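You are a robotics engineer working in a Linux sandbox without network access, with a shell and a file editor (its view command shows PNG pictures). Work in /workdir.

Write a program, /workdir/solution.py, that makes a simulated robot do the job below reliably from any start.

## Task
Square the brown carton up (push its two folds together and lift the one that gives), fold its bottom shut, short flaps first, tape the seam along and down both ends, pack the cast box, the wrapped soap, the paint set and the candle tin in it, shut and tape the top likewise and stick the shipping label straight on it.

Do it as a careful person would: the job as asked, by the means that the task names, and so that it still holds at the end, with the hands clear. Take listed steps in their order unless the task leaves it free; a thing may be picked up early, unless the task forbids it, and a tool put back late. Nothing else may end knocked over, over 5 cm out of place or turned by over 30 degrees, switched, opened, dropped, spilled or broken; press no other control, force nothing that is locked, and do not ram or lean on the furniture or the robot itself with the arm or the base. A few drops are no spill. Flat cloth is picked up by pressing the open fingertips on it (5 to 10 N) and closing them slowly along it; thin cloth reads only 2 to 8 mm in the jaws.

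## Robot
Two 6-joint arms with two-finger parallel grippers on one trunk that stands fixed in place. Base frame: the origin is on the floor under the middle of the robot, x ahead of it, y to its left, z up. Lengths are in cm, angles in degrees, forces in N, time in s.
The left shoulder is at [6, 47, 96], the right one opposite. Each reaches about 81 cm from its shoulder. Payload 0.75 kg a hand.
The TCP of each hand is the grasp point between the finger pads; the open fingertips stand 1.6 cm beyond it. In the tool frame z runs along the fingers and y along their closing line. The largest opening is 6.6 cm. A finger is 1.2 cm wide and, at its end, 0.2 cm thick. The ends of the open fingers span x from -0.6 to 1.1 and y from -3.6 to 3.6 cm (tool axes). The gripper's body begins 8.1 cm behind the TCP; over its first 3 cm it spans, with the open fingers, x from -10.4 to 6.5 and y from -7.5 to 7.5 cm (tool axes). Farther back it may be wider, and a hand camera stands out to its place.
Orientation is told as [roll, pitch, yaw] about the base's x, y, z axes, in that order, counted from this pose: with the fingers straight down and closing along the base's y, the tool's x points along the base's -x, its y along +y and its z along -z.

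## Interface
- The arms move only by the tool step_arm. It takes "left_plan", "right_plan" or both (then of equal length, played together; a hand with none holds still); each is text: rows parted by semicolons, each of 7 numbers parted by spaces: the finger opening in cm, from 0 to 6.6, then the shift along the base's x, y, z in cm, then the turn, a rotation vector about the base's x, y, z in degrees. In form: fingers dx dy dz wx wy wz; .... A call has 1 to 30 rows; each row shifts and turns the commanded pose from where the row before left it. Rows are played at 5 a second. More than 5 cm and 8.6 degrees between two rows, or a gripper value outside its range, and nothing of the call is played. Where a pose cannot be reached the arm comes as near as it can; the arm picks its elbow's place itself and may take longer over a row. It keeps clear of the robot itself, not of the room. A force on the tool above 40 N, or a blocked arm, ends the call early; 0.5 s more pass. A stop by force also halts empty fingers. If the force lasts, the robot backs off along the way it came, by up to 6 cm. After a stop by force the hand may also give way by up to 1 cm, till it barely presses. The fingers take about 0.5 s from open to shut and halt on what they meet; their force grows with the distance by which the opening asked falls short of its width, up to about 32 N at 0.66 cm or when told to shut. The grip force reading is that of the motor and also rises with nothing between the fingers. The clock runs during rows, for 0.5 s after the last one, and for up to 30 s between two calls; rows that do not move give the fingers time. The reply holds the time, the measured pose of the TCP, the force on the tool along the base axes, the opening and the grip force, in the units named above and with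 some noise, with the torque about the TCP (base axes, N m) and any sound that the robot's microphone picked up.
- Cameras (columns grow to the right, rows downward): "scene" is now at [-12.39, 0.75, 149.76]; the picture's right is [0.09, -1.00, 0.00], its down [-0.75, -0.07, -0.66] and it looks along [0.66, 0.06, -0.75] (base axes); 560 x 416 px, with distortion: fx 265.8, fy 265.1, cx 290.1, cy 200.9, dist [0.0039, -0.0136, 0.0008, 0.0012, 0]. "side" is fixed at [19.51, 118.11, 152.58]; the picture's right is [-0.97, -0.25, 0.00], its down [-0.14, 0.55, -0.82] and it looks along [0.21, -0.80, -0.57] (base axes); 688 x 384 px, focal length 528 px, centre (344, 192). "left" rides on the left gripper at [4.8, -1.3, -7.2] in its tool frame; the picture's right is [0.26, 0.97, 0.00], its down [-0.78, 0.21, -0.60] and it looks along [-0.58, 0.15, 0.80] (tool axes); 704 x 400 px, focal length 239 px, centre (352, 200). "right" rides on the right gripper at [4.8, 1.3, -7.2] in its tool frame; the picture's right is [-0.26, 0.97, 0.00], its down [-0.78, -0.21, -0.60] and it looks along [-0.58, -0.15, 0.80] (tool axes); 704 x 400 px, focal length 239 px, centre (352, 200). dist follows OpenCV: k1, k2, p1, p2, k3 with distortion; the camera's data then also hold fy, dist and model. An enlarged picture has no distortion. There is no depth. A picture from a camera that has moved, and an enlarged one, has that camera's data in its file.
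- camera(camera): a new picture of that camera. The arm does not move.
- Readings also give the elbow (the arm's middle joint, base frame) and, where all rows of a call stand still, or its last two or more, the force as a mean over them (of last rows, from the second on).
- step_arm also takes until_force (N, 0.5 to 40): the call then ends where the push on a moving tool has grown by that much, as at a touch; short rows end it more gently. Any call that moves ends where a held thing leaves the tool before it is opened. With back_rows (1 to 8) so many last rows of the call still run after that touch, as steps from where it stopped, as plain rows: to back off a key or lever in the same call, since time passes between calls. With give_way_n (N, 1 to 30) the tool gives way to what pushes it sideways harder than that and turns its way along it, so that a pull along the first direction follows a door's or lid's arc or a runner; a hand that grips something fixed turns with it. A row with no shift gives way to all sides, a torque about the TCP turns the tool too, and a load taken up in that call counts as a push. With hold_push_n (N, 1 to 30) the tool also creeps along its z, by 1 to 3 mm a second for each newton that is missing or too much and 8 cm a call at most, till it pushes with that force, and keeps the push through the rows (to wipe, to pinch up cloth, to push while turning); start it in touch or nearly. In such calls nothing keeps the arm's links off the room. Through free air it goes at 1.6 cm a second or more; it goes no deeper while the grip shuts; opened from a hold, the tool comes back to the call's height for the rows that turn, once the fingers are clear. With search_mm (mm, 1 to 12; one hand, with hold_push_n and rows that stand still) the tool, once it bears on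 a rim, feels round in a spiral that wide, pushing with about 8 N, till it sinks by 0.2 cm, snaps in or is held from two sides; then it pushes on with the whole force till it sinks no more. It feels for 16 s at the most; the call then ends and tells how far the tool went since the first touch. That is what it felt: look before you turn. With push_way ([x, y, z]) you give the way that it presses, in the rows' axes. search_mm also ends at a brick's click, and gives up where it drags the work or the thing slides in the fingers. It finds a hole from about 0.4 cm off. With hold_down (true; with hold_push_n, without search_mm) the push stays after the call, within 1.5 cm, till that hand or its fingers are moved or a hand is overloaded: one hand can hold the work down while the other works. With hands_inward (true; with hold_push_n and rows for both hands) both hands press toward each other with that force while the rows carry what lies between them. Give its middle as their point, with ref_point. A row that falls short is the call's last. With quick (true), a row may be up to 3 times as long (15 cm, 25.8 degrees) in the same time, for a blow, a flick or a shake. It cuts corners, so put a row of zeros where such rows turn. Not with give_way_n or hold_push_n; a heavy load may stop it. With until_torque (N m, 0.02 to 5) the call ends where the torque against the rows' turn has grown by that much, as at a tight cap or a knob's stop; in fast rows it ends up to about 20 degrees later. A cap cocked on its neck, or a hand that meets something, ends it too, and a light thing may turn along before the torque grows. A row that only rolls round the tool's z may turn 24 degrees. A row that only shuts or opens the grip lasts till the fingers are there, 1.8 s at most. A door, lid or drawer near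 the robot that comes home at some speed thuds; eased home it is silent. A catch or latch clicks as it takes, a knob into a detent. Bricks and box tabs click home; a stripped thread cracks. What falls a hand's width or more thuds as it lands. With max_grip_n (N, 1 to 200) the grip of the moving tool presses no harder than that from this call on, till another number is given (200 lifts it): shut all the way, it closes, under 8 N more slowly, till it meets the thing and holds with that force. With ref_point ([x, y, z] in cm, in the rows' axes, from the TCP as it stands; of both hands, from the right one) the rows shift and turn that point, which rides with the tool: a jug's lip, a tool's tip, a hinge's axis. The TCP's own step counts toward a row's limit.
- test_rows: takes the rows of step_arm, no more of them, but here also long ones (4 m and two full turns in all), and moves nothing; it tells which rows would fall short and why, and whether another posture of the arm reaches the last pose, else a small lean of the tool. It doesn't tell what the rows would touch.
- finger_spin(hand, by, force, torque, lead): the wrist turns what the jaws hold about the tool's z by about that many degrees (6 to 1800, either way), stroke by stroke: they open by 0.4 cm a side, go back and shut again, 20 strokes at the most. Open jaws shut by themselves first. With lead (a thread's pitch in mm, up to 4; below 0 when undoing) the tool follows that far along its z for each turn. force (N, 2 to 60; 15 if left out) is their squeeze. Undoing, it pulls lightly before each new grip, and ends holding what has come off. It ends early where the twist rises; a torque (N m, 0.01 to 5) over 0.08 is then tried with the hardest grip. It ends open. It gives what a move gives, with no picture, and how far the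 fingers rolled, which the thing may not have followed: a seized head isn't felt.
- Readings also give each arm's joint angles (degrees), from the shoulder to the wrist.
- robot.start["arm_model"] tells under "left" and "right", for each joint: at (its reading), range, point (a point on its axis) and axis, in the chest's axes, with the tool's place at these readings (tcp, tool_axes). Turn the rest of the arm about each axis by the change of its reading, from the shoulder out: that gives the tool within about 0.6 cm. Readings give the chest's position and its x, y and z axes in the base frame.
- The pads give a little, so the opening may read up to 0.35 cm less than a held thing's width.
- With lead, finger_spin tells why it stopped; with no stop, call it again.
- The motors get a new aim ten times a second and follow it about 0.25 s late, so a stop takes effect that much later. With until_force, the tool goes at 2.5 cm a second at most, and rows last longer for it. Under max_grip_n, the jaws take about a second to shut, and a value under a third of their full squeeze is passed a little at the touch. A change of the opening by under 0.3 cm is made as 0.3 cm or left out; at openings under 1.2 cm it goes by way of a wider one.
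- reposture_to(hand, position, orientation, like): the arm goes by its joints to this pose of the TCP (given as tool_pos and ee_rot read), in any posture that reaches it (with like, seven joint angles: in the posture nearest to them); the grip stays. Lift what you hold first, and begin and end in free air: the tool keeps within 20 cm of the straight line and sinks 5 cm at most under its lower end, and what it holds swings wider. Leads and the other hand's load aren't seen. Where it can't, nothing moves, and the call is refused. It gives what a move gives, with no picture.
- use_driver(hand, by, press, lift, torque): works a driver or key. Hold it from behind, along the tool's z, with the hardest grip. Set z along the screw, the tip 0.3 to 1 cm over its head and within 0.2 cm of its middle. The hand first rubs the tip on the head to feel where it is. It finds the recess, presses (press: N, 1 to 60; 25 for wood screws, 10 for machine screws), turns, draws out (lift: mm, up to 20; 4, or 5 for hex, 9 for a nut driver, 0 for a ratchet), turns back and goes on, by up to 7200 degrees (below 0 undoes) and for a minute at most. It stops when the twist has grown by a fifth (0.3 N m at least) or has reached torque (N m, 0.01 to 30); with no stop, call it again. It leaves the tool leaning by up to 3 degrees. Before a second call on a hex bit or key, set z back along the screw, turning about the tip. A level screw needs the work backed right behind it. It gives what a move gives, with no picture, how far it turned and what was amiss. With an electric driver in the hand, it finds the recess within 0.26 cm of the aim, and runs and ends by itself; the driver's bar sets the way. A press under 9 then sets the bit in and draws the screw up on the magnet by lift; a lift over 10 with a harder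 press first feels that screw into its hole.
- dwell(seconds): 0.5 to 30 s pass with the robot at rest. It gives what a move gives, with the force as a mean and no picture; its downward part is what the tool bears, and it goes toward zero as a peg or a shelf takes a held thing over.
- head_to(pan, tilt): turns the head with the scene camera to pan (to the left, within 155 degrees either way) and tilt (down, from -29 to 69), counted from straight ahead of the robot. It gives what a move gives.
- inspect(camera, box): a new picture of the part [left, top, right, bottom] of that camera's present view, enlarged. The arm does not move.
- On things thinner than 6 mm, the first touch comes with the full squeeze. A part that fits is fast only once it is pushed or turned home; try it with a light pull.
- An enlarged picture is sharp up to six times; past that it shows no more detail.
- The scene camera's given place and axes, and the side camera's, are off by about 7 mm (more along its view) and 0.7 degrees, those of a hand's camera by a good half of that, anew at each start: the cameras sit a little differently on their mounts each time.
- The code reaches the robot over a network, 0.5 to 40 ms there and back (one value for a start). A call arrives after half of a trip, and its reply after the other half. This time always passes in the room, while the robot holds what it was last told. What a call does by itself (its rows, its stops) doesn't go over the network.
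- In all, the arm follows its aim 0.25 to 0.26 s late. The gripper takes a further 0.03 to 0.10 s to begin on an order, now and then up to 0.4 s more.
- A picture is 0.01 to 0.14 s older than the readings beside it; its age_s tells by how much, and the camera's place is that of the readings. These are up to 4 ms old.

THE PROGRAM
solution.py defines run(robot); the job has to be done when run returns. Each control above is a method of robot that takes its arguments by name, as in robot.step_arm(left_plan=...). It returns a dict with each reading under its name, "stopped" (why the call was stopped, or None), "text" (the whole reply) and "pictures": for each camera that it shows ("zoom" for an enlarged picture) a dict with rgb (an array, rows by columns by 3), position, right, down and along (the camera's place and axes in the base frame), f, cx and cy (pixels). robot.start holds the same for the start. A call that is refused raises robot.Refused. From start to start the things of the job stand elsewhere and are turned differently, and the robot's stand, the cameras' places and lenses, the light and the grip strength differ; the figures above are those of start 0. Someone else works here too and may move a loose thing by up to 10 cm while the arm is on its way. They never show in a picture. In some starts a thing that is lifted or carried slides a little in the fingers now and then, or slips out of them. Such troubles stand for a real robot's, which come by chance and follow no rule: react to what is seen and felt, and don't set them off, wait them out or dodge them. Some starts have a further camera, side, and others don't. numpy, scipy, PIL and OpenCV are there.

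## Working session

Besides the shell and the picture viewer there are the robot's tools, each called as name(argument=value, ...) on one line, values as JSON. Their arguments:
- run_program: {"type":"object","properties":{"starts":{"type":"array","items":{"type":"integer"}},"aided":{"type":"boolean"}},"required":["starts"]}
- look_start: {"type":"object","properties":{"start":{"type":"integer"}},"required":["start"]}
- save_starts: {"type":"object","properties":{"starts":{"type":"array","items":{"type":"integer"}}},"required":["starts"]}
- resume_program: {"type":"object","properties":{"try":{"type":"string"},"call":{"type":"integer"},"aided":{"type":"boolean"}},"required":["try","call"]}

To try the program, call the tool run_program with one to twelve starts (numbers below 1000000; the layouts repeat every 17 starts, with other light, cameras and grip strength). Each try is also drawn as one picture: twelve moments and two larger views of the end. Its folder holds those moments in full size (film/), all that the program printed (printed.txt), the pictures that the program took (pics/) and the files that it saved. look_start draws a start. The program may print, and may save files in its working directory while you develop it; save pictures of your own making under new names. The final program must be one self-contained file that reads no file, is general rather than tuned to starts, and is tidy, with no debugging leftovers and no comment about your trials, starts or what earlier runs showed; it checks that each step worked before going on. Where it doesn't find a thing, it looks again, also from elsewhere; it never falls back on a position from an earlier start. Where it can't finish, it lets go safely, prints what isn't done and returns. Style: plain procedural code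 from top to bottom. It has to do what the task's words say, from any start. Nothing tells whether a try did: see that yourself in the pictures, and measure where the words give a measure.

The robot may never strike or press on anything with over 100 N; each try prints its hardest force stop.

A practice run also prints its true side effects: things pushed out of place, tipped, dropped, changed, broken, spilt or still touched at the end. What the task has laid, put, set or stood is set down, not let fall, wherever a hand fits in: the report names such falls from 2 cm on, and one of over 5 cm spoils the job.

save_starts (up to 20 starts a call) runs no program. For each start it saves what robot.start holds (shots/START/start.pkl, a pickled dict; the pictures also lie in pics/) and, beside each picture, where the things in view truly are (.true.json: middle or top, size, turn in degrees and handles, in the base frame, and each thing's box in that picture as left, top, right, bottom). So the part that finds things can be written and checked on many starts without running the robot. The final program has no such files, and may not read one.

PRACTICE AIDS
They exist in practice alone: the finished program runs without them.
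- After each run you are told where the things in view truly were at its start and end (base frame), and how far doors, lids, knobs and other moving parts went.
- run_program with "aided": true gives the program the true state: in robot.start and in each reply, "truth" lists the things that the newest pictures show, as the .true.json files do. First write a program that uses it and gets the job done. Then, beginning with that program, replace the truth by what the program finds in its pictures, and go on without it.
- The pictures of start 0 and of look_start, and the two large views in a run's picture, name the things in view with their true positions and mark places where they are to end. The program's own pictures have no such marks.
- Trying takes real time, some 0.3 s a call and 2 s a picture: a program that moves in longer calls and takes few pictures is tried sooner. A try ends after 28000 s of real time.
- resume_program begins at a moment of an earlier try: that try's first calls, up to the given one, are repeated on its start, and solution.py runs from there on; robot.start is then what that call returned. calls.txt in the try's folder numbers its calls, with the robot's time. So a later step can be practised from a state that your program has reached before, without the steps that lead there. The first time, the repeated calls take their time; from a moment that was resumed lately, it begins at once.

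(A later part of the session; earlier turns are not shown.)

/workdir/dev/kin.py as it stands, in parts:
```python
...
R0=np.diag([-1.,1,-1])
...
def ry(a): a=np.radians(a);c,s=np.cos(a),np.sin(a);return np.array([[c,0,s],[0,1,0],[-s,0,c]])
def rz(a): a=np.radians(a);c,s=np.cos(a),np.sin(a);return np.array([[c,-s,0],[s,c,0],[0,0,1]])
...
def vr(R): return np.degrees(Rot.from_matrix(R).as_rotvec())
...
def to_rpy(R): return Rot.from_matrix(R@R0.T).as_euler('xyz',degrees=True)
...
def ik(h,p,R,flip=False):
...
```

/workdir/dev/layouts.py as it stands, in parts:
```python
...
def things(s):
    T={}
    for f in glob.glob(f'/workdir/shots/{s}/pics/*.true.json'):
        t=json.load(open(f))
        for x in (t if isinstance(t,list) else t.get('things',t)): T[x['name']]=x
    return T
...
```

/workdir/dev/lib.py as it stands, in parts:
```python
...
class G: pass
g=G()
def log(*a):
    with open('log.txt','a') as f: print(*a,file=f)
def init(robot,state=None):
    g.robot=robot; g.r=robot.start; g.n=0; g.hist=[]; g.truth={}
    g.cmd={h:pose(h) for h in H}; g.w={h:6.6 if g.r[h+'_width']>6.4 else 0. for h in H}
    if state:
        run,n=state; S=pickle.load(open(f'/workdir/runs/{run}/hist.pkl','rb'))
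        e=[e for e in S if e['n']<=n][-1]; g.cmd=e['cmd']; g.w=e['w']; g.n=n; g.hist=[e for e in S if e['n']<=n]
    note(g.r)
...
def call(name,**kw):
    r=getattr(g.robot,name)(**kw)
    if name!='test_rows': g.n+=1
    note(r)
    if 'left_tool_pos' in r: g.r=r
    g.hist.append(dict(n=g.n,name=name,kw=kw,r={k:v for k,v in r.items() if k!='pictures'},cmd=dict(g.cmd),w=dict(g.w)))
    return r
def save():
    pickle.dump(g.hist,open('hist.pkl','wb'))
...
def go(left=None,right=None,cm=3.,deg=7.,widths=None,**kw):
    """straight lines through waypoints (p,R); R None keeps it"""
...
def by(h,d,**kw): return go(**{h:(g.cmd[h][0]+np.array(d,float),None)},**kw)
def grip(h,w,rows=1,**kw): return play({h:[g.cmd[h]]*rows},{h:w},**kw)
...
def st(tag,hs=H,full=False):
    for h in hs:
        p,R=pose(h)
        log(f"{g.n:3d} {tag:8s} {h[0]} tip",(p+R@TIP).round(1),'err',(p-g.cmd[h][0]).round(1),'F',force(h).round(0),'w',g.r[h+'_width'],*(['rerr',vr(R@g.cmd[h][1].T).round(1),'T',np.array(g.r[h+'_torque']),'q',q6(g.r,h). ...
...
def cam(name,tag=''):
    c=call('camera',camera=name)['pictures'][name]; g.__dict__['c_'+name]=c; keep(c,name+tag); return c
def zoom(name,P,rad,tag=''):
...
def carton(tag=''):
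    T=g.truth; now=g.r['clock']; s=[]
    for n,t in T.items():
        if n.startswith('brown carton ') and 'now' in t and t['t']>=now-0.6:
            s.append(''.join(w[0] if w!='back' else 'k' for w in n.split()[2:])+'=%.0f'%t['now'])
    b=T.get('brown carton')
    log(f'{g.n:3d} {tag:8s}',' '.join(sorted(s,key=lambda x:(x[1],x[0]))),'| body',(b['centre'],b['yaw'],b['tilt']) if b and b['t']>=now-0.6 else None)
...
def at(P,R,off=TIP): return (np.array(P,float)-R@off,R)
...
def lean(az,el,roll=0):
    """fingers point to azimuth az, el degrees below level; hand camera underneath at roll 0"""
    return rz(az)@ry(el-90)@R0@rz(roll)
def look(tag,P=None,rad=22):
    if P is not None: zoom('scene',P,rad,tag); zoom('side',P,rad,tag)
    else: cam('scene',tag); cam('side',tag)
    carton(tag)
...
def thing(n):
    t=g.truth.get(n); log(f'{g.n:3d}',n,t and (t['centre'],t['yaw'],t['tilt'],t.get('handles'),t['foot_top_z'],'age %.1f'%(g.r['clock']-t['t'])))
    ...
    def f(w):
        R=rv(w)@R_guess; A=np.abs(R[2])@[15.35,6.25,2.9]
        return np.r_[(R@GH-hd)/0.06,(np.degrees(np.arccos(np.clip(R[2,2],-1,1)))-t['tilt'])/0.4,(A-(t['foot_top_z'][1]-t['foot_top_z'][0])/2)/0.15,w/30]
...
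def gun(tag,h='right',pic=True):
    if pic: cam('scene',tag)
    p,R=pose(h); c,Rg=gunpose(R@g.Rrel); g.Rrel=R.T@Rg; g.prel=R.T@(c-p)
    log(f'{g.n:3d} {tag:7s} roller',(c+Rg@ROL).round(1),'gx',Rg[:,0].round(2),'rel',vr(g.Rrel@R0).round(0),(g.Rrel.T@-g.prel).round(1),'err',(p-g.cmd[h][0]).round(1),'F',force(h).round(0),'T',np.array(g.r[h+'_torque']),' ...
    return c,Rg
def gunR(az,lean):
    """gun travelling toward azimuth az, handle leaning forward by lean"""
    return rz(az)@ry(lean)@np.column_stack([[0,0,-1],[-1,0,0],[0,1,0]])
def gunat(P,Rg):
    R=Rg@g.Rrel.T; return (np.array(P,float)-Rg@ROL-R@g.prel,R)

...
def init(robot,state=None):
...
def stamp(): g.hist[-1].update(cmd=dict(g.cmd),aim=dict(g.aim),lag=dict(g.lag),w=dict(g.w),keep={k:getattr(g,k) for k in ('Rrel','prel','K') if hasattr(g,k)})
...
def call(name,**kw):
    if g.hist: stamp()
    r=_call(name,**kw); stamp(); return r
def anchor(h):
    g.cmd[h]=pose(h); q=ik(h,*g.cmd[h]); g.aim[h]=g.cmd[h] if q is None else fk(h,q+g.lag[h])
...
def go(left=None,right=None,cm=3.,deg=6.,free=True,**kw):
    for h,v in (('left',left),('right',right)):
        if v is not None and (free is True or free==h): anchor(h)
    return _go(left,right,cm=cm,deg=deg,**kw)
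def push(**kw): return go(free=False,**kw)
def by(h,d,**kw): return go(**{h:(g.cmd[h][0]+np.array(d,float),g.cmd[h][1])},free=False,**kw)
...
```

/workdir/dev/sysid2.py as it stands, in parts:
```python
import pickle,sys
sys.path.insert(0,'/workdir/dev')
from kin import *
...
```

```bash
cd /workdir; ./show 3 520 Z
```

```text
runs/029_start11
None
   ?? no ik right [ 64.03 -17.92 100.78]
   ?? no ik right [ 64.78 -18.24 100.29]
   ! 153  ['right hand out of reach, approached as far as the arm can: row 12 (row 12: the arm is stretched; short by 1.0 cm and 3.0 degrees)']
154 pre     roller [ 51.1 -13.2  87.8] gx [-0.5   0.24 -0.83] rel [ 1. 38.  2.] [-5.3 -1.7 -1. ] err [-0.9  0.2  1.9] F [-4.  0. -3.] T [-0.07 -0.22 -0.11] w 2.17
     uvz [-14.1  -0.8  87.8]
   ?? no ik right [ 64.31 -18.05 100.29]
   ?? no ik right [ 63.85 -17.87 100.29]
   ?? no ik right [ 63.39 -17.68 100.29]
   ! 155 stopped in row 4 (right hand): the force on the tool passed its limit at 40 N (t 
156 in      roller [ 49.5 -14.   80.3] gx [-0.56  0.2  -0.81] rel [ 0. 38.  0.] [-5.5 -1.7 -1.1] err [0. 0. 0.] F [-14.  -3.  -5.] T [ 0.07 -0.25 -0.11] w 2.17
     uvz [-12.9   0.5  80.3]
158 in      roller [ 49.6 -13.2  84. ] gx [-0.52  0.22 -0.83] rel [ 0. 38. -1.] [-5.5 -1.7 -1.1] err [ 0.8 -0.4 -1.9] F [ 3. -2. -8.] T [-0.24 -0.71 -0.05] w 2.17
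     uvz [-12.6  -0.2  84. ]
160 in      roller [ 49.6 -13.3  83.3] gx [-0.46  0.2  -0.86] rel [-2. 39. -5.] [-5.6 -1.7 -1. ] err [ 0.8 -0.7 -1.6] F [21.  2. -4.] T [-0.28 -0.6   0.11] w 2.24
     uvz [-12.7  -0.1  83.3]
162 in      roller [ 49.4 -13.4  83. ] gx [-0.43  0.2  -0.88] rel [-1. 39. -6.] [-5.7 -1.8 -1.1] err [ 0.9 -1.  -1.4] F [22.  1. -3.] T [-0.43 -0.77  0.08] w 2.27
     uvz [-12.5   0.   83. ]
166 rise    roller [ 49.7 -13.   86.3] gx [-0.42  0.21 -0.88] rel [-1. 39. -7.] [-5.6 -1.7 -1.1] err [ 0.7 -0.4 -0.1] F [-14.  -4.  -6.] T [-0.05 -0.54 -0.1 ] w 2.27
     uvz [-12.6  -0.5  86.3]
169 rise    roller [ 49.6 -13.1  87.8] gx [-0.43  0.2  -0.88] rel [-0. 39. -7.] [-5.7 -1.7 -1.1] err [ 0.7 -0.4 -0.1] F [-13.  -4.  -7.] T [-0.05 -0.54 -0.13] w 2.27
     uvz [-12.6  -0.4  87.8]
170          fbf=88 kbf=89 lbf=102 rbf=101 ftf=5 ltf=-0 kw=90 lw=90 | body ([34.9, -15.8, 86.4], -21.0, 90)
170 237.8 s inspect
10:57
```

View /workdir/v/a.png

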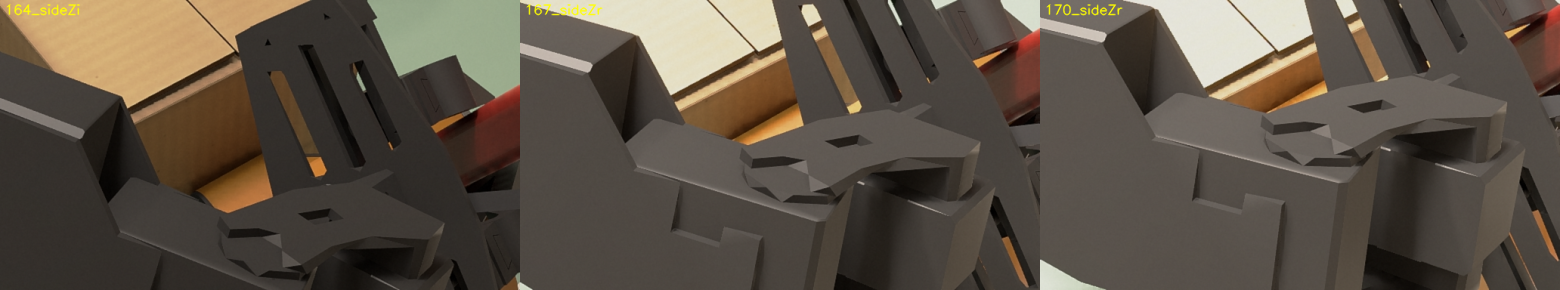

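```bash
cd /workdir; cat > solution.py <<'E'
import sys; sys.path.insert(0,'/workdir/dev')
from lib import *
def run(robot):
    init(robot,('028_start11',167))
    try: main()
    finally: save()
def main():
    c=np.array([37.8,-8.7,0]); A=158; Rc=rz(A); W=lambda u,v,z:c+Rc@[u,-v,z]   # v to the left
    G=lambda u,z,l,v=0: gunat(W(u,v,z),gunR(A,l))
    def rep(tag):
        K=(g.Rrel,g.prel); cc,Rg=gun(tag); log('     uvz',(Rc.T@(cc+Rg@ROL-c)).round(1)); g.Rrel,g.prel=K
    for a in ((0,91,0),(8,91,20),(12,91,45),(12,86.5,60),(12,86.5,80)): log(a,G(*a)[0],ik('right',*G(*a)))
    go(left=[at(W(9,1,97),g.cmd['left'][1]),at(W(2,14,100),lean(A+90,45))],widths=dict(left=6.6)); cam('scene'); carton()
    push(right=[G(0,90.8,0),G(9,90.8,20)],cm=0.8,deg=3); rep('roll'); carton()
    go(left=at(W(-3,5.3,94),lean(A+90,45)),cm=1.5); push(left=at(W(-3,5.3,90.3),lean(A+90,45)),cm=0.7); st('hold',['left']); carton()
    look('t',W(5,0,92),16)
    push(right=[G(11.3,90.9,30),G(11.8,90.8,50)],cm=0.4,deg=3); rep('corner')
    push(right=[G(11.5,90,65)],cm=0.4,deg=3); rep('c2')
    push(right=[G(11,88.5,70)],cm=0.4,deg=3); rep('dn'); 
    push(right=[G(11,86.5,70)],cm=0.4,deg=3); rep('dn'); look('d',W(11,0,89),10)
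    for l in (55,42,30,20):
        push(right=[G(11.5,86.5,l)],cm=0.5,deg=3); rep('cut')
    look('c',W(11,0,89),10)
    push(right=[G(16,86.5,20)],cm=0.5,deg=3); rep('off'); look('o',W(11,0,89),10)
E
```

```text
(no output)
```

resume_program(try="028_start11", call=167, aided=true)

```text
start 11: the program ran to its end; ended at 267 s after 35 calls; force stops 0; side effects: order carton back bottom is still touched; order gun is still touched; picture: runs/030_start11/film.png
truly, at the start (base frame, cm): brown carton middle [36.7, 6.3, 74.2], turned -86.0 degrees; cast box middle [25.5, 25.1, 75.5], turned -113.0 degrees; brown carton inside top [32.5, 6.0, 81.8], turned -86.0 degrees; wrapped soap middle [35.7, 46.4, 75.3], turned -97.0 degrees; paint set middle [23.5, -31.2, 75.6], turned -77.0 degrees; candle tin middle [42.9, 34.3, 75.8], turned 36.0 degrees; shipping label middle [55.2, 29.6, 81.5], turned -72.0 degrees; brown carton back bottom flap middle [29.2, -9.3, 75.1], turned to 0.0 degrees (shut 90.0, open 0.0); brown carton front bottom flap middle [28.1, 5.6, 74.2], turned to 0.0 degrees (shut 90.0, open 0.0); brown carton left bottom flap middle [28.2, 9.2, 74.8], turned to 0.0 degrees (shut 90.0, open 0.0); brown carton back wall middle [37.8, -8.6, 75.1], turned to 178.0 degrees (shut 90.0, open 0.0); brown carton left wall middle [36.4, 9.8, 74.8], turned to 2.0 degrees (shut 90.0, open 0.0); brown carton right bottom flap middle [29.9, -12.8, 74.4], turned to -0.0 degrees (shut 90.0, open 0.0); brown carton right wall middle [38.1, -12.2, 74.4], turned to 2.0 degrees (shut 90.0, open 0.0); label feeder middle [57.6, 30.4, 77.7], turned -72.0 degrees; brown carton left top flap middle [44.6, 10.5, 74.8], turned to 0.0 degrees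 (shut 90.0, open 0.0)
truly, at the end (base frame, cm): brown carton middle [34.7, -14.4, 86.4], turned -23.0 degrees; cast box middle [25.5, 27.2, 75.5], turned -107.0 degrees; brown carton inside top [37.7, -7.3, 90.6], turned -23.0 degrees; wrapped soap middle [35.7, 46.4, 75.3], turned -97.0 degrees; paint set middle [23.5, -31.2, 75.6], turned -77.0 degrees; candle tin middle [42.9, 34.3, 75.8], turned 36.0 degrees; shipping label middle [55.2, 29.6, 81.5], turned -72.0 degrees; brown carton back bottom flap middle [39.3, -3.7, 91.1], turned to 91.2 degrees (shut 90.0, open 0.0); brown carton right bottom flap middle [44.6, -10.2, 89.9], turned to 104.2 degrees (shut 90.0, open 0.0); brown carton back wall middle [40.7, -0.2, 86.4], turned to 90.2 degrees (shut 90.0, open 0.0); red tape gun middle [36.4, -7.9, 112.3], turned 164.0 degrees; brown carton front bottom flap middle [36.2, -10.8, 91.1], turned to 91.2 degrees (shut 90.0, open 0.0); brown carton right wall middle [48.0, -11.7, 86.4], turned to 89.8 degrees (shut 90.0, open 0.0); brown carton left bottom flap middle [30.8, -4.4, 89.9], turned to 103.8 degrees (shut 90.0, open 0.0); brown carton left wall middle [27.4, -2.9, 86.4], turned to 89.8 degrees (shut 90.0, open 0.0); brown carton right top flap middle [48.0, -11.7, 78.2], turned to 0.0 degrees (shut 90.0, open 0.0)
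truly, parts that move: brown carton back bottom flap turns from 90 (shut) to 0 (open) degrees: 0 at the start, 0 to 91.4 on the way, 91.2 at the end; brown carton front bottom flap turns from 90 (shut) to 0 (open) degrees: 0 at the start, 0 to 91.4 on the way, 91.2 at the end; brown carton left bottom flap turns from 90 (shut) to 0 (open) degrees: 0 at the start, 0 to 106.9 on the way, 103.8 at the end; brown carton back wall turns from 90 (shut) to 0 (open) degrees: 178 at the start, 90.2 to 178 on the way, 90.2 at the end; brown carton left wall turns from 90 (shut) to 0 (open) degrees: 2 at the start, 2 to 89.8 on the way, 89.8 at the end; brown carton right bottom flap turns from 90 (shut) to 0 (open) degrees: -0 at the start, -0 to 107.6 on the way, 104.2 at the end; brown carton right wall turns from 90 (shut) to 0 (open) degrees: 2 at the start, 2 to 89.8 on the way, 89.8 at the end; brown carton left top flap turns from 90 (shut) to 0 (open) degrees: 0 at the start, 0 to 0 on the way, -0 at the end
```

```bash
cd /workdir; ./show 4 440 Z
```

```text
runs/030_start11
(0, 91, 0) [ 41.06  -8.66 110.85] [ 39.76   2.78  92.3   32.99  40.43 134.21]
(8, 91, 20) [ 27.18  -3.05 110.68] [  70.55   -5.2   103.76  -31.15   31.04 -168.82]
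(12, 91, 45) [ 16.1    1.43 107.16] [  96.36    5.85  103.26  -73.27   53.63 -137.09]
(12, 86.5, 60) [12.6   2.84 99.02] [ 103.4    20.08  105.49  -87.68   64.17 -125.06]
(12, 86.5, 80) [ 9.5   4.09 92.9 ] [ 108.41   36.7   100.37  -95.84   78.24 -126.43]
   ! 168  ['heard: rip']
169          fbf=91 kbf=91 lbf=106 rbf=105 ltf=-0 kw=90 lw=90 rw=90 | body ([34.8, -14.1, 86.4], -23.0, 90)
   ! 170  ['heard: rip, rip']
   ! 171  ['right hand out of reach, approached as far as the arm can: row 12 (row 12: joint 6 at its end (1 is at the shoulder); short by 0.8 cm and 1.0 degrees)', 'heard: rip, rip']
172 roll    roller [31.3 -5.9 92.4] gx [ 0.25 -0.1  -0.96] rel [-0. 35.  4.] [-6.1 -1.6 -1. ] err [ 3.5 -1.3  2.3] F [4. 6. 2.] T [ 0.14 -0.05  0.08] w 2.17
     uvz [ 7.1 -0.2 92.4]
172          fbf=91 kbf=91 lbf=106 rbf=105 ltf=-0 kw=90 lw=90 rw=90 | body ([34.8, -14.2, 86.4], -23.0, 90)
174 hold     l tip [42.2 -5.1 91. ] err [-0.4 -0.2  0.7] F [ 4. -4. 10.] w 6.61
174          fbf=91 kbf=91 lbf=106 rbf=104 rtf=0 kw=90 lw=90 rw=90 | body ([34.8, -14.2, 86.4], -23.0, 90)
177 t        fbf=91 kbf=91 lbf=106 rbf=104 ktf=1 rtf=0 kw=90 lw=90 rw=90 | body ([34.8, -14.2, 86.4], -23.0, 90)
   ! 178  ['right hand out of reach, approached as far as the arm can: row 2 (row 2: joint 6 at its end (1 is at the shoulder); short by 0.5 cm and 1.0 degrees)']
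   ! 179  ['right hand out of reach, approached as far as the arm can: row 2 (row 2: joint 6 at its end (1 is at the shoulder); short by 0.5 cm and 1.0 degrees)']
180 corner  roller [31.2 -5.9 92.5] gx [ 0.27 -0.11 -0.96] rel [-0. 36.  3.] [-6.  -1.6 -1.1] err [14.2 -5.8  6.9] F [4. 5. 1.] T [0.2  0.02 0.05] w 2.17
     uvz [ 7.1 -0.1 92.5]
   ! 181  ['right hand out of reach, approached as far as the arm can: row 2 (row 2: joint 6 at its end (1 is at the shoulder); short by 0.7 cm and 1.0 degrees)']
182 c2      roller [31.5 -6.2 92.5] gx [ 0.29 -0.11 -0.95] rel [ 0. 36.  4.] [-6.  -1.6 -1. ] err [16.9 -7.1 11.6] F [2. 7. 5.] T [-0.1   0.04 -0.04] w 2.17
     uvz [ 6.8  0.  92.5]
   ! 183  ['right hand out of reach, approached as far as the arm can: row 4 (row 4: joint 6 at its end (1 is at the shoulder); short by 0.5 cm and 1.0 degrees)']
184 dn      roller [32.6 -7.1 92.5] gx [ 0.35 -0.13 -0.93] rel [ 0. 35.  3.] [-6.  -1.6 -1. ] err [17.2 -7.8 14.4] F [ 1.  6. 12.] T [-0.19  0.03 -0.02] w 2.17
     uvz [ 5.5  0.5 92.5]
186 dn      roller [32.9 -7.7 92.4] gx [ 0.37 -0.15 -0.92] rel [ 0. 32.  2.] [-5.9 -1.6 -1. ] err [17.1 -7.8 16. ] F [-0.  7. 20.] T [-0.23 -0.26 -0.04] w 2.17
     uvz [ 4.9  0.9 92.4]
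188 d        fbf=91 kbf=91 lbf=105 rbf=104 ktf=1 rtf=0 kw=90 lw=90 rw=90 | body ([34.7, -14.3, 86.4], -23.0, 90)
190 cut     roller [29.8 -7.3 94. ] gx [ 0.08 -0.07 -0.99] rel [-1. 34.  2.] [-5.8 -1.8 -1. ] err [17.4 -8.3 13.8] F [-4. -5. -8.] T [ 0.17  0.01 -0.02] w 2.17
     uvz [ 8.   1.7 94. ]
192 cut     roller [28.7 -8.2 97.8] gx [-0.13 -0.01 -0.99] rel [10. 32. -1.] [-5.8 -1.6 -1.1] err [17.5 -8.4 13.8] F [-6. -5. -8.] T [ 0.15 -0.1  -0.08] w 2.17
     uvz [ 8.6  2.9 97.8]
   ! 193  ['heard: snap']
194 cut     roller [ 29.4  -6.3 101.2] gx [-0.29  0.11 -0.95] rel [-3. 35.  2.] [-5.7 -1.8 -0.9] err [17.7 -8.4 13.8] F [-7. -3. -9.] T [ 0.03 -0.14 -0.12] w 2.17
     uvz [  8.6   0.9 101.2]
196 cut     roller [ 30.   -6.2 104.8] gx [-0.43  0.18 -0.88] rel [-1. 35.  2.] [-5.5 -1.7 -1. ] err [17.8 -8.1 14.3] F [ -7.  -5. -10.] T [-0.02 -0.21 -0.11] w 2.17
     uvz [  8.2   0.6 104.8]
198 c        fbf=91 kbf=91 lbf=104 rbf=104 ktf=-0 rtf=0 kw=90 lw=90 rw=90 | body ([34.7, -14.4, 86.4], -23.0, 90)
200 off     roller [ 25.7  -4.7 102.4] gx [-0.47  0.13 -0.88] rel [ 1. 34.  1.] [-5.6 -1.6 -1. ] err [18.3 -7.2 11.8] F [8. 5. 0.] T [0.   0.01 0.14] w 2.17
     uvz [ 12.7   0.8 102.4]
202 o        fbf=91 kbf=91 lbf=104 rbf=104 ktf=-0 rtf=0 kw=90 lw=90 rw=90 | body ([34.7, -14.4, 86.4], -23.0, 90)
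202 267.4 s inspect
11:01
```

View /workdir/v/a.png

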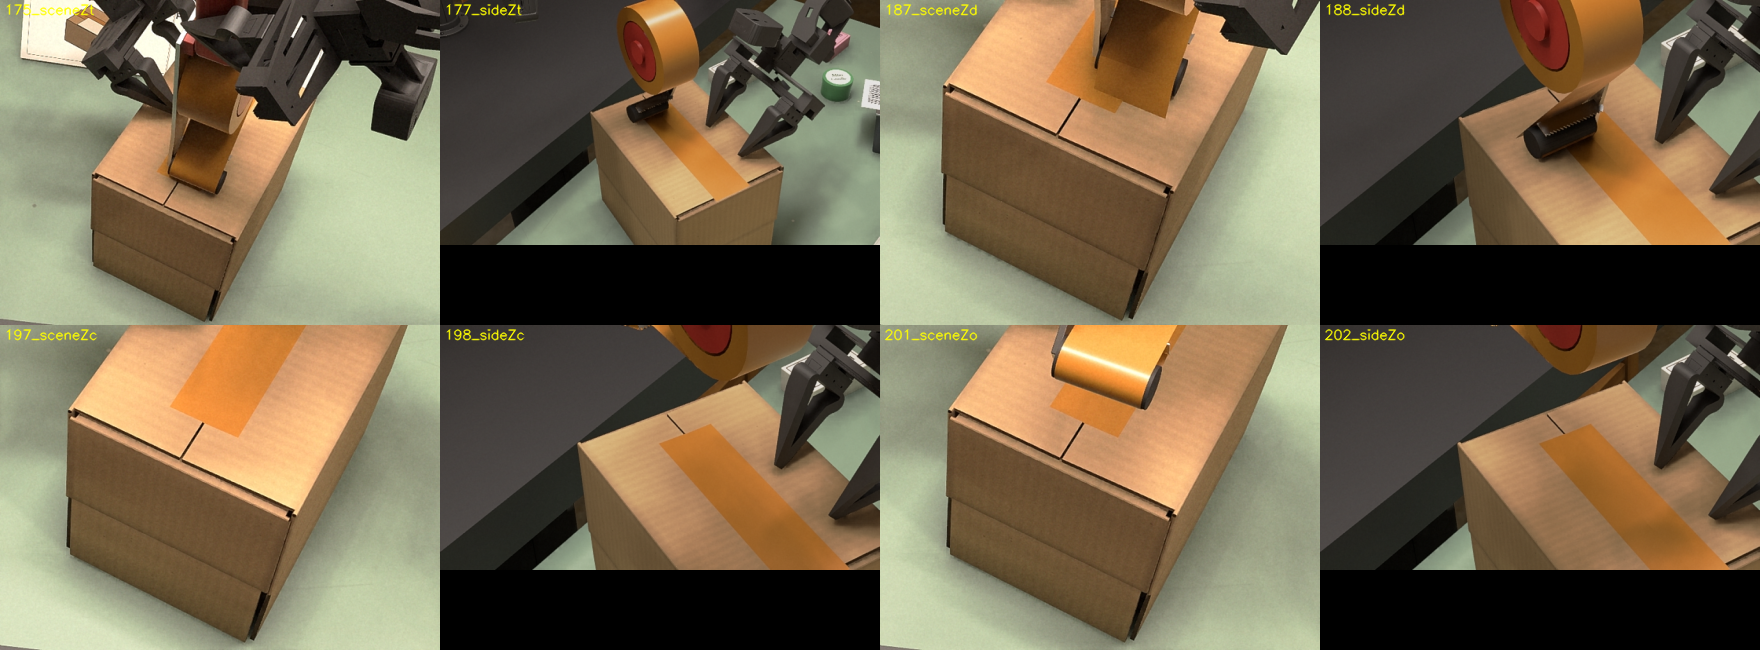

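```bash
cd /workdir
cat >> dev/lib.py <<'E'
def repose(h,p,R,flip=False):
    q=ik(h,p,R,flip)
    r=call('reposture_to',hand=h,position=[float(v) for v in p],orientation=[float(v) for v in to_rpy(R)],like=[float(v) for v in np.insert(q,2,0)])
    g.lag[h]=np.zeros(6); anchor(h); stamp()
    if r['stopped']: log('   !',r['stopped'])
    return r
E
cat > solution.py <<'E'
import sys; sys.path.insert(0,'/workdir/dev')
from lib import *
def run(robot):
    init(robot,('030_start11',202))
    try: main()
    finally: save()
def main():
    c=np.array([37.7,-7.3,0]); A=157; Rc=rz(A); W=lambda u,v,z:c+Rc@[u,-v,z]   # v to the left
    G=lambda u,z,l,v=0: gunat(W(u,v,z),gunR(A,l))
    def rep(tag):
        K=(g.Rrel,g.prel); cc,Rg=gun(tag); log('     uvz',(Rc.T@(cc+Rg@ROL-c)).round(1)); g.Rrel,g.prel=K
    go(right=G(10,108,-15),cm=2)
    repose('right',*G(12,108,45)); st('rep',['right'],1); gun('x')
    go(right=[G(15,98,70),G(14.5,89.5,80)],cm=2); gun('pre'); L=80
    for u in (12.5,11.8,11):
        push(right=G(u,89.5,L),cm=0.5); rep('in')
    push(right=G(11,86.5,L),cm=0.5); rep('dn'); look('d',W(11,0,89),10)
    for u in (14,16,18,20):
        push(right=G(u,86.5,L),cm=0.5); rep('out')
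    look('o',W(11,0,89),10)
E
```

```text
(no output)
```

resume_program(try="030_start11", call=202, aided=true)

```text
start 11: the program crashed; ended at 269 s after 2 calls; force stops 0; side effects: order carton back bottom is still touched; order gun is still touched; picture: runs/031_start11/film.png
truly, at the start (base frame, cm): brown carton middle [36.7, 6.3, 74.2], turned -86.0 degrees; cast box middle [25.5, 25.1, 75.5], turned -113.0 degrees; brown carton inside top [32.5, 6.0, 81.8], turned -86.0 degrees; wrapped soap middle [35.7, 46.4, 75.3], turned -97.0 degrees; paint set middle [23.5, -31.2, 75.6], turned -77.0 degrees; candle tin middle [42.9, 34.3, 75.8], turned 36.0 degrees; shipping label middle [55.2, 29.6, 81.5], turned -72.0 degrees; brown carton back bottom flap middle [29.2, -9.3, 75.1], turned to 0.0 degrees (shut 90.0, open 0.0); brown carton front bottom flap middle [28.1, 5.6, 74.2], turned to 0.0 degrees (shut 90.0, open 0.0); brown carton left bottom flap middle [28.2, 9.2, 74.8], turned to 0.0 degrees (shut 90.0, open 0.0); brown carton back wall middle [37.8, -8.6, 75.1], turned to 178.0 degrees (shut 90.0, open 0.0); brown carton left wall middle [36.4, 9.8, 74.8], turned to 2.0 degrees (shut 90.0, open 0.0); brown carton right bottom flap middle [29.9, -12.8, 74.4], turned to -0.0 degrees (shut 90.0, open 0.0); brown carton right wall middle [38.1, -12.2, 74.4], turned to 2.0 degrees (shut 90.0, open 0.0); label feeder middle [57.6, 30.4, 77.7], turned -72.0 degrees; brown carton left top flap middle [44.6, 10.5, 74.8], turned to 0.0 degrees (shut 90.0, open 0.0)
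truly, at the end (base frame, cm): brown carton middle [34.7, -14.4, 86.4], turned -23.0 degrees; cast box middle [25.5, 27.2, 75.5], turned -107.0 degrees; brown carton inside top [37.7, -7.3, 90.6], turned -23.0 degrees; wrapped soap middle [35.7, 46.4, 75.3], turned -97.0 degrees; paint set middle [23.5, -31.2, 75.6], turned -77.0 degrees; candle tin middle [42.9, 34.3, 75.8], turned 36.0 degrees; shipping label middle [55.2, 29.6, 81.5], turned -72.0 degrees; brown carton back bottom flap middle [39.3, -3.7, 91.1], turned to 91.2 degrees (shut 90.0, open 0.0); brown carton right bottom flap middle [44.6, -10.2, 89.9], turned to 104.2 degrees (shut 90.0, open 0.0); brown carton back wall middle [40.7, -0.2, 86.4], turned to 90.2 degrees (shut 90.0, open 0.0); red tape gun middle [35.3, -6.8, 122.0], turned 168.0 degrees; brown carton front bottom flap middle [36.2, -10.8, 91.1], turned to 91.1 degrees (shut 90.0, open 0.0); brown carton right wall middle [48.0, -11.7, 86.4], turned to 89.8 degrees (shut 90.0, open 0.0); brown carton left bottom flap middle [30.8, -4.4, 89.9], turned to 103.6 degrees (shut 90.0, open 0.0); brown carton left wall middle [27.4, -2.9, 86.4], turned to 89.8 degrees (shut 90.0, open 0.0); brown carton right top flap middle [48.0, -11.7, 78.2], turned to 0.0 degrees (shut 90.0, open 0.0)
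truly, parts that move: brown carton back bottom flap turns from 90 (shut) to 0 (open) degrees: 0 at the start, 0 to 91.4 on the way, 91.2 at the end; brown carton front bottom flap turns from 90 (shut) to 0 (open) degrees: 0 at the start, 0 to 91.4 on the way, 91.1 at the end; brown carton left bottom flap turns from 90 (shut) to 0 (open) degrees: 0 at the start, 0 to 106.8 on the way, 103.6 at the end; brown carton back wall turns from 90 (shut) to 0 (open) degrees: 178 at the start, 90.2 to 178 on the way, 90.2 at the end; brown carton left wall turns from 90 (shut) to 0 (open) degrees: 2 at the start, 2 to 89.8 on the way, 89.8 at the end; brown carton right bottom flap turns from 90 (shut) to 0 (open) degrees: -0 at the start, -0 to 107.6 on the way, 104.2 at the end; brown carton right wall turns from 90 (shut) to 0 (open) degrees: 2 at the start, 2 to 89.8 on the way, 89.8 at the end; brown carton left top flap turns from 90 (shut) to 0 (open) degrees: 0 at the start, 0 to 0 on the way, -0 at the end
Traceback (most recent call last):
  File "solution.py", line 5, in run
    try: main()
         ~~~~^^
  File "solution.py", line 13, in main
    repose('right',*G(12,108,45)); st('rep',['right'],1); gun('x')
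    ~~~~~~^^^^^^^^^^^^^^^^^^^^^^^
  File "/workdir/dev/lib.py", line 232, in repose
    r=call('reposture_to',hand=h,position=[float(v) for v in p],orientation=[float(v) for v in to_rpy(R)],like=[float(v) for v in np.insert(q,2,0)])
  File "/workdir/dev/lib.py", line 183, in call
    r=_call(name,**kw); stamp(); return r
  File "/workdir/dev/lib.py", line 19, in call
    r=getattr(g.robot,name)(**kw)
Refused: it found no way there; nothing moved
```

```bash
cd /workdir; ./show 4 440 Z
```

```text
runs/031_start11
Traceback (most recent call last):
  File "solution.py", line 5, in run
    try: main()
         ~~~~^^
  File "solution.py", line 13, in main
    repose('right',*G(12,108,45)); st('rep',['right'],1); gun('x')
    ~~~~~~^^^^^^^^^^^^^^^^^^^^^^^
  File "/workdir/dev/lib.py", line 232, in repose
    r=call('reposture_to',hand=h,position=[float(v) for v in p],orientation=[float(v) for v in to_rpy(R)],like=[float(v) for v in np.insert(q,2,0)])
  File "/workdir/dev/lib.py", line 183, in call
    r=_call(name,**kw); stamp(); return r
  File "/workdir/dev/lib.py", line 19, in call
    r=getattr(g.robot,name)(**kw)
Refused: it found no way there; nothing moved
203 268.9 s step_arm
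11:05
```

View /workdir/v/a.png

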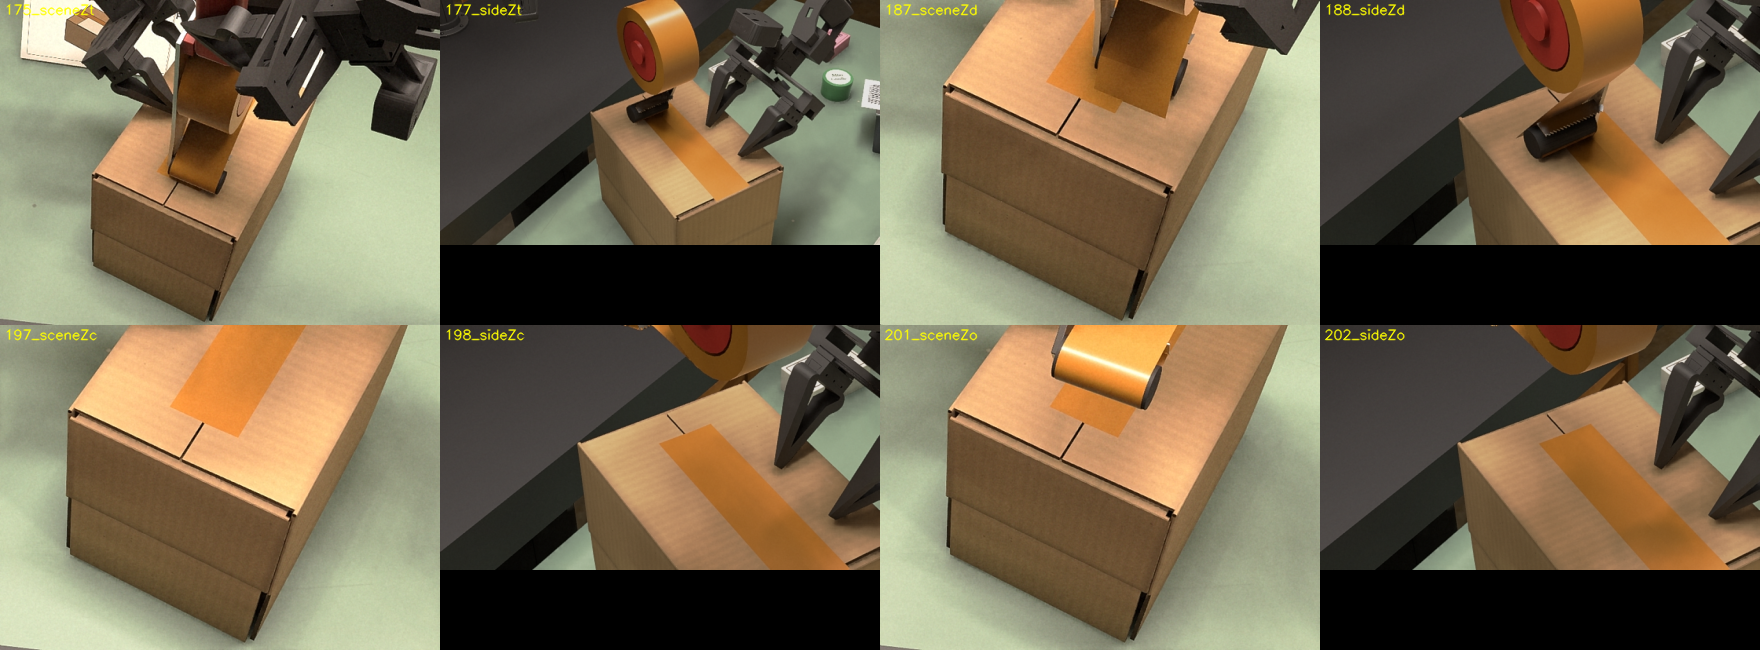

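```bash
cd /workdir; for r in 014 015; do sed -n 7,40p runs/${r}_start5/solution.py | cut -c1-200; cut -c1-150 runs/${r}_start5/log.txt | head -24; done; python3 - <<'E'
import sys; sys.path.insert(0,'dev')
from layouts import things
for s in range(17):
    T=things(s); t=T['red tape gun']; print(s,t['centre'],t['yaw'], T['paint set']['centre'][:2])
E
```

```text
def main():
    O=np.array([42.9,-44.4,74]); Rg=rz(32); R=Rg@R0
    P=O+Rg@[-6.0,-1.72,0]+[0.7,0,0]
    go(left=([35,45,108],R0),right=(P+[0,0,14],R)); cam('scene'); cam('right')
    go(right=(P+[0,0,5],R)); touch('right',[0,0,-5],14); st('dn',['right'],1)
    by('right',[0,0,0.5]); st('up',['right'],1); cam('right')
    grip('right',0); st('g',['right'],1); log(g.r['right_gripper_force']); cam('scene'); thing('red tape gun')
    by('right',[0,0,10],cm=1); st('lift',['right'],1); thing('red tape gun')
    call('dwell',seconds=3); st('dw',['right'],1); thing('red tape gun'); zoom('side',P+[4,4,10],18); cam('right')
    Ru=tool([1,0,0],[0,-1,0])
    go(right=[([42,-40,100],None),([42,-22,102],Ru)],cm=2,deg=4); st('upr',['right'],1); cam('scene'); thing('red tape gun')
    zoom('side',[42,-22,92],20); zoom('scene',[42,-22,92],20); cam('right')
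   ! 5 stopped in row 17 (right hand): the force on the tool changed by as much as was asked; the comm 
  5 dn       r tip [ 39.4 -49.2  74. ] err [0. 0. 0.] F [-2.  1.  8.] w 6.55 rerr [0. 0. 0.] T [-0.4  -0.18 -0.04] q [ -4.  24. 124.   2.  33. -38.]
  6 up       r tip [ 39.2 -49.2  74.1] err [-0.2  0.  -0.5] F [ 2.  0. -3.] w 6.61 rerr [0.  0.5 0.5] T [-0.04 -0.2   0.03] q [ -4.  24. 124.   2.  33
  8 g        r tip [ 39.1 -49.2  74.1] err [-0.3  0.  -0.5] F [1. 1. 1.] w 2.0 rerr [0.1 0.8 0.8] T [-0.09 -0.03  0.09] q [ -4.  24. 124.   2.  33. -3
32.8
  9 red tape gun ([43.2, -44.9, 76.9], 31.0, 0, [[36.0, -51.1, 76.9]], [74.0, 79.8], 'age 0.0')
 10 lift     r tip [ 38.8 -49.2  83.3] err [-0.6  0.  -1.2] F [-1.  1. -8.] w 1.97 rerr [0.3 2.  0.6] T [-0.15 -0.04 -0.03] q [ -4.  10. 121.   2.  52
 10 red tape gun ([43.0, -44.7, 83.4], 30.0, 29, [[36.9, -50.3, 88.0]], [73.2, 93.6], 'age 0.0')
 11 dw       r tip [ 38.9 -49.2  83.4] err [-0.4 -0.  -1.1] F [ 0.  0. -7.] w 1.97 rerr [0.2 1.9 0.6] T [-0.16 -0.01 -0.01] q [ -4.  10. 120.   2.  52
 11 red tape gun ([43.1, -44.7, 83.5], 30.0, 29, [[37.0, -50.3, 88.1]], [73.2, 93.8], 'age 0.0')
 15 upr      r tip [ 44.  -22.  101.6] err [ 0.4  0.  -0.6] F [ 2.  4. -5.] w 1.97 rerr [-0.6  2.2 -0. ] T [ 0.07 -0.01 -0.17] q [  57.    8.  131. -1
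 16 red tape gun ([43.5, -24.3, 94.9], 2.0, 117, [[39.2, -22.8, 103.2]], [79.8, 110.1], 'age 0.0')
def main():
    g.Rrel=ry(-28)@R0
    g.Rrel=R0@ry(28)
    gun('s')
    Rg=gunR(90,0); log(np.linalg.det(Rg))
    L=lean(-60,60)
    go(left=at([27,4,80],L),right=gunat([38,-24,82],Rg),cm=2,deg=4,widths={'left':0})
    touch('left',[0,0,-7],16); st('l',['left'])
    gun('a'); go(right=gunat([38,-24,78],Rg),cm=1); gun('b'); zoom('side',[38,-22,78],8,'b')
    go(right=gunat([38,-24,76.0],Rg),cm=0.5); gun('c'); zoom('side',[38,-22,78],8,'c')
    by('right',[0,0,-0.6]); gun('d')
    for i in range(4):
        by('right',[0,3,0],cm=0.6); gun('m%d'%i)
        if i%2: zoom('side',[38,-18,78],12,'m'); zoom('scene',[38,-18,78],12,'m')
    by('right',[0,0,4],cm=0.6); gun('up'); zoom('side',[38,-16,78],12,'up'); zoom('scene',[38,-16,78],12,'up'); carton()
 20 s       roller [ 49.4 -19.   82.1] gx [ 0.45  0.02 -0.89] rel [ 5. 29.  0.] [-6.1 -2.3 -2.1] err [ 0.4  0.  -0.7] F [ 2.  4. -5.] T [ 0.1   0.03 -
1.0
   ! 22  ["left hand out of reach, approached as far as the arm can: row 23 (row 23: the arm would meet the robot's body; short by 0.3 cm and 0.0 degr
 22 l        l tip [27.4  4.1 74.8] err [0.4 0.1 1.8] F [-4.  8. 13.] w 0.0
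 23 a       roller [ 37.8 -23.8  80.7] gx [-0.04 -0.01 -1.  ] rel [ 2. 30.  2.] [-6.1 -1.9 -2. ] err [ 0.2 -0.2 -1.3] F [ 0.  2. -8.] T [ 0.02 -0.14 -
 25 b       roller [ 37.4 -23.8  78.1] gx [-0.04  0.02 -1.  ] rel [ 4. 30.  2.] [-6.2 -1.9 -2. ] err [ 0.2 -0.1  0. ] F [ 0.  1. -2.] T [ 0.04 -0.05 -
 29 c       roller [ 37.8 -24.   76.4] gx [-0.02  0.01 -1.  ] rel [ 5. 30.  1.] [-6.3 -1.8 -2.1] err [ 0.4 -0.1  0.4] F [1. 0. 3.] T [0.36 0.2  0.1 ] 
 32 d       roller [ 38.  -24.   76.4] gx [-0.02  0.01 -1.  ] rel [ 5. 29.  1.] [-6.2 -1.8 -2.1] err [ 0.6 -0.   0.9] F [ 1.  0. 11.] T [0.36 0.25 0.0
 34 m0      roller [ 37.9 -21.1  76.4] gx [-0.02  0.02 -1.  ] rel [ 6. 29.  1.] [-6.2 -1.9 -2.1] err [ 0.5 -0.4  0.9] F [-1. -5.  9.] T [0.38 0.02 0.1
 36 m1      roller [ 38.3 -18.1  76.4] gx [-0.02  0.02 -1.  ] rel [ 3. 29.  2.] [-6.2 -2.  -2. ] err [ 0.5 -0.4  0.9] F [-2. -5.  8.] T [0.39 0.12 0.1
 40 m2      roller [ 38.3 -15.   76.4] gx [-0.02  0.02 -1.  ] rel [ 3. 29.  2.] [-6.2 -2.  -1.9] err [ 0.5 -0.3  0.9] F [-0. -5.  8.] T [0.33 0.05 0.1
 42 m3      roller [ 38.4 -12.   76.4] gx [-0.02  0.02 -1.  ] rel [ 3. 29.  2.] [-6.2 -2.  -1.9] err [ 0.6 -0.3  0.9] F [-2. -5.  8.] T [0.37 0.07 0.1
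 46 up      roller [ 37.3 -13.   77.3] gx [-0.05 -0.04 -1.  ] rel [ 3. 30.  2.] [-6.2 -1.9 -1.9] err [ 0.3 -0.2 -2.2] F [ 1. -1. -9.] T [ 0.18 -0.07  
 48          fbf=-0 kbf=0 lbf=0 ftf=0 ktf=0 ltf=0 rtf=-0 kw=178 lw=2 | body ([35.7, -2.9, 74.2], -90.0, 0)Traceback (most recent call last):
  File "<stdin>", line 4, in <module>
KeyError: 'red tape gun'
```

```bash
cd /workdir; python3 - <<'E'
import sys; sys.path.insert(0,'dev')
from layouts import things
for s in range(17):
    T=things(s); t=T.get('red tape gun'); f=T['brown carton inside']; print(s,t and (t['centre'][:2],t['yaw']), 'paint',T['paint set']['centre'][:2],'carton',f['top'][:2],f['yaw'], 'feeder',T.get('label feeder',{}).get('centre'))
E
cat > solution.py <<'E'
import sys; sys.path.insert(0,'/workdir/dev')
from lib import *
def run(robot):
    init(robot,('025_start11',139))
    try: main()
    finally: save()
def main():
    c=np.array([37.8,-8.6,0]); A=158; Rc=rz(A); W=lambda u,v,z:c+Rc@[u,-v,z]   # v to the left
    go(right=([40,-40,95],R0)); cam('scene'); thing('red tape gun')
    t=g.truth['red tape gun']; O=np.array(t['centre']); O[2]=74; Rg=rz(t['yaw']); R=Rg@rz(180)@R0
    P=O+Rg@[-5.0,-1.72,0]+[0.7,0,0]; log(ik('right',P+[0,0,12],R))
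    go(right=[(P+[0,0,16],rz(t['yaw']+90)@R0),(P+[0,0,14],R)]); go(right=(P+[0,0,2.0],R),cm=1); st('dn',['right'],1)
    zoom('side',P+[3,0,8],16,'a')
    grip('right',0,2,max_grip_n=200); by('right',[0,0,26],cm=1.5); g.Rrel=R.T@Rg@ry(40); gun('held'); log(vr(R.T@Rg@g.Rrel.T))
    zoom('side',P+[3,0,22],20,'b'); zoom('scene',P+[3,0,22],20,'b'); cam('right','Z')
E
```

```text
0 None paint [39.2, -26.5] carton [38.8, 9.1] -78.0 feeder [65.3, 43.1, 77.7]
1 ([48.2, -49.1], 18.0) paint [26.4, -44.4] carton [29.1, -14.4] -61.0 feeder None
2 None paint [22.9, -32.3] carton [32.3, 4.8] -102.0 feeder None
3 None paint [23.4, -33.4] carton [35.7, -17.2] -64.0 feeder [42.8, 9.5, 77.7]
4 None paint [23.6, -24.6] carton [36.6, 7.9] -90.0 feeder [55.1, 25.0, 77.7]
5 None paint [24.5, -37.0] carton [31.3, -2.5] -90.0 feeder [50.1, 23.0, 77.7]
6 None paint [24.5, -37.0] carton [31.3, -2.5] -90.0 feeder [50.1, 23.0, 77.7]
7 ([53.3, -45.9], 14.0) paint [29.0, -36.6] carton [27.6, -5.2] -94.0 feeder [53.7, 23.5, 77.7]
8 None paint [25.7, -41.7] carton [31.9, -3.9] -97.0 feeder [51.6, 20.1, 77.7]
9 None paint [23.8, -37.0] carton [28.1, -1.4] -78.0 feeder [55.3, 24.1, 77.7]
10 None paint [22.0, -46.4] carton [25.1, -18.1] -68.0 feeder None
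11 None paint [23.5, -31.2] carton [32.5, 6.0] -86.0 feeder [57.6, 30.4, 77.7]
12 None paint [27.2, -38.6] carton [31.4, -6.2] -70.0 feeder [40.2, 32.3, 77.7]
13 None paint [24.5, -37.0] carton [31.3, -2.5] -90.0 feeder [50.1, 23.0, 77.7]
14 None paint [22.7, -34.1] carton [26.9, 1.4] -89.0 feeder [54.9, 28.8, 77.7]
15 None paint [24.5, -47.0] carton [31.3, -12.5] -90.0 feeder [50.1, 13.0, 77.7]
16 None paint [26.2, -32.1] carton [32.1, 0.6] -64.0 feeder None
```

resume_program(try="025_start11", call=139, aided=true)

```text
start 11: the program ran to its end; ended at 222 s after 13 calls; force stops 0; side effects: order carton back bottom is still touched; order carton front bottom is still touched; picture: runs/032_start11/film.png
truly, at the start (base frame, cm): brown carton middle [36.7, 6.3, 74.2], turned -86.0 degrees; cast box middle [25.5, 25.1, 75.5], turned -113.0 degrees; brown carton inside top [32.5, 6.0, 81.8], turned -86.0 degrees; wrapped soap middle [35.7, 46.4, 75.3], turned -97.0 degrees; paint set middle [23.5, -31.2, 75.6], turned -77.0 degrees; candle tin middle [42.9, 34.3, 75.8], turned 36.0 degrees; shipping label middle [55.2, 29.6, 81.5], turned -72.0 degrees; brown carton back bottom flap middle [29.2, -9.3, 75.1], turned to 0.0 degrees (shut 90.0, open 0.0); brown carton front bottom flap middle [28.1, 5.6, 74.2], turned to 0.0 degrees (shut 90.0, open 0.0); brown carton left bottom flap middle [28.2, 9.2, 74.8], turned to 0.0 degrees (shut 90.0, open 0.0); brown carton back wall middle [37.8, -8.6, 75.1], turned to 178.0 degrees (shut 90.0, open 0.0); brown carton left wall middle [36.4, 9.8, 74.8], turned to 2.0 degrees (shut 90.0, open 0.0); brown carton right bottom flap middle [29.9, -12.8, 74.4], turned to -0.0 degrees (shut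 90.0, open 0.0); brown carton right wall middle [38.1, -12.2, 74.4], turned to 2.0 degrees (shut 90.0, open 0.0); label feeder middle [57.6, 30.4, 77.7], turned -72.0 degrees; brown carton left top flap middle [44.6, 10.5, 74.8], turned to 0.0 degrees (shut 90.0, open 0.0)
truly, at the end (base frame, cm): brown carton middle [34.9, -15.8, 86.4], turned -22.0 degrees; cast box middle [25.5, 27.2, 75.5], turned -107.0 degrees; brown carton inside top [37.7, -8.7, 90.6], turned -22.0 degrees; wrapped soap middle [35.7, 46.4, 75.3], turned -97.0 degrees; paint set middle [23.5, -31.2, 75.6], turned -77.0 degrees; candle tin middle [42.9, 34.3, 75.8], turned 36.0 degrees; shipping label middle [55.2, 29.6, 81.5], turned -72.0 degrees; brown carton left bottom flap middle [30.8, -5.9, 89.7], turned to 107.1 degrees (shut 90.0, open 0.0); brown carton left wall middle [27.4, -4.6, 86.4], turned to 89.8 degrees (shut 90.0, open 0.0); brown carton back bottom flap middle [39.2, -5.1, 91.1], turned to 91.4 degrees (shut 90.0, open 0.0); brown carton front bottom flap middle [36.3, -12.3, 91.2], turned to 90.3 degrees (shut 90.0, open 0.0); brown carton back wall middle [40.6, -1.6, 86.4], turned to 90.2 degrees (shut 90.0, open 0.0); brown carton left top flap middle [27.4, -4.6, 78.1], turned to -0.0 degrees (shut 90.0, open 0.0); brown carton right bottom flap middle [44.8, -11.5, 89.7], turned to 107.6 degrees (shut 90.0, open 0.0); brown carton front top flap middle [35.1, -15.5, 77.8], turned to 5.6 degrees (shut 90.0, open 0.0); brown carton right wall middle [48.2, -12.8, 86.4], turned to 89.8 degrees (shut 90.0, open 0.0)
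truly, parts that move: brown carton back bottom flap turns from 90 (shut) to 0 (open) degrees: 0 at the start, 0 to 91.4 on the way, 91.4 at the end; brown carton front bottom flap turns from 90 (shut) to 0 (open) degrees: 0 at the start, 0 to 90.3 on the way, 90.3 at the end; brown carton left bottom flap turns from 90 (shut) to 0 (open) degrees: 0 at the start, 0 to 107.4 on the way, 107.1 at the end; brown carton back wall turns from 90 (shut) to 0 (open) degrees: 178 at the start, 90.1 to 178 on the way, 90.2 at the end; brown carton left wall turns from 90 (shut) to 0 (open) degrees: 2 at the start, 2 to 89.9 on the way, 89.8 at the end; brown carton right bottom flap turns from 90 (shut) to 0 (open) degrees: -0 at the start, -0 to 107.6 on the way, 107.6 at the end; brown carton right wall turns from 90 (shut) to 0 (open) degrees: 2 at the start, 2 to 89.9 on the way, 89.8 at the end; brown carton left top flap turns from 90 (shut) to 0 (open) degrees: 0 at the start, 0 to 0 on the way, -0 at the end
```

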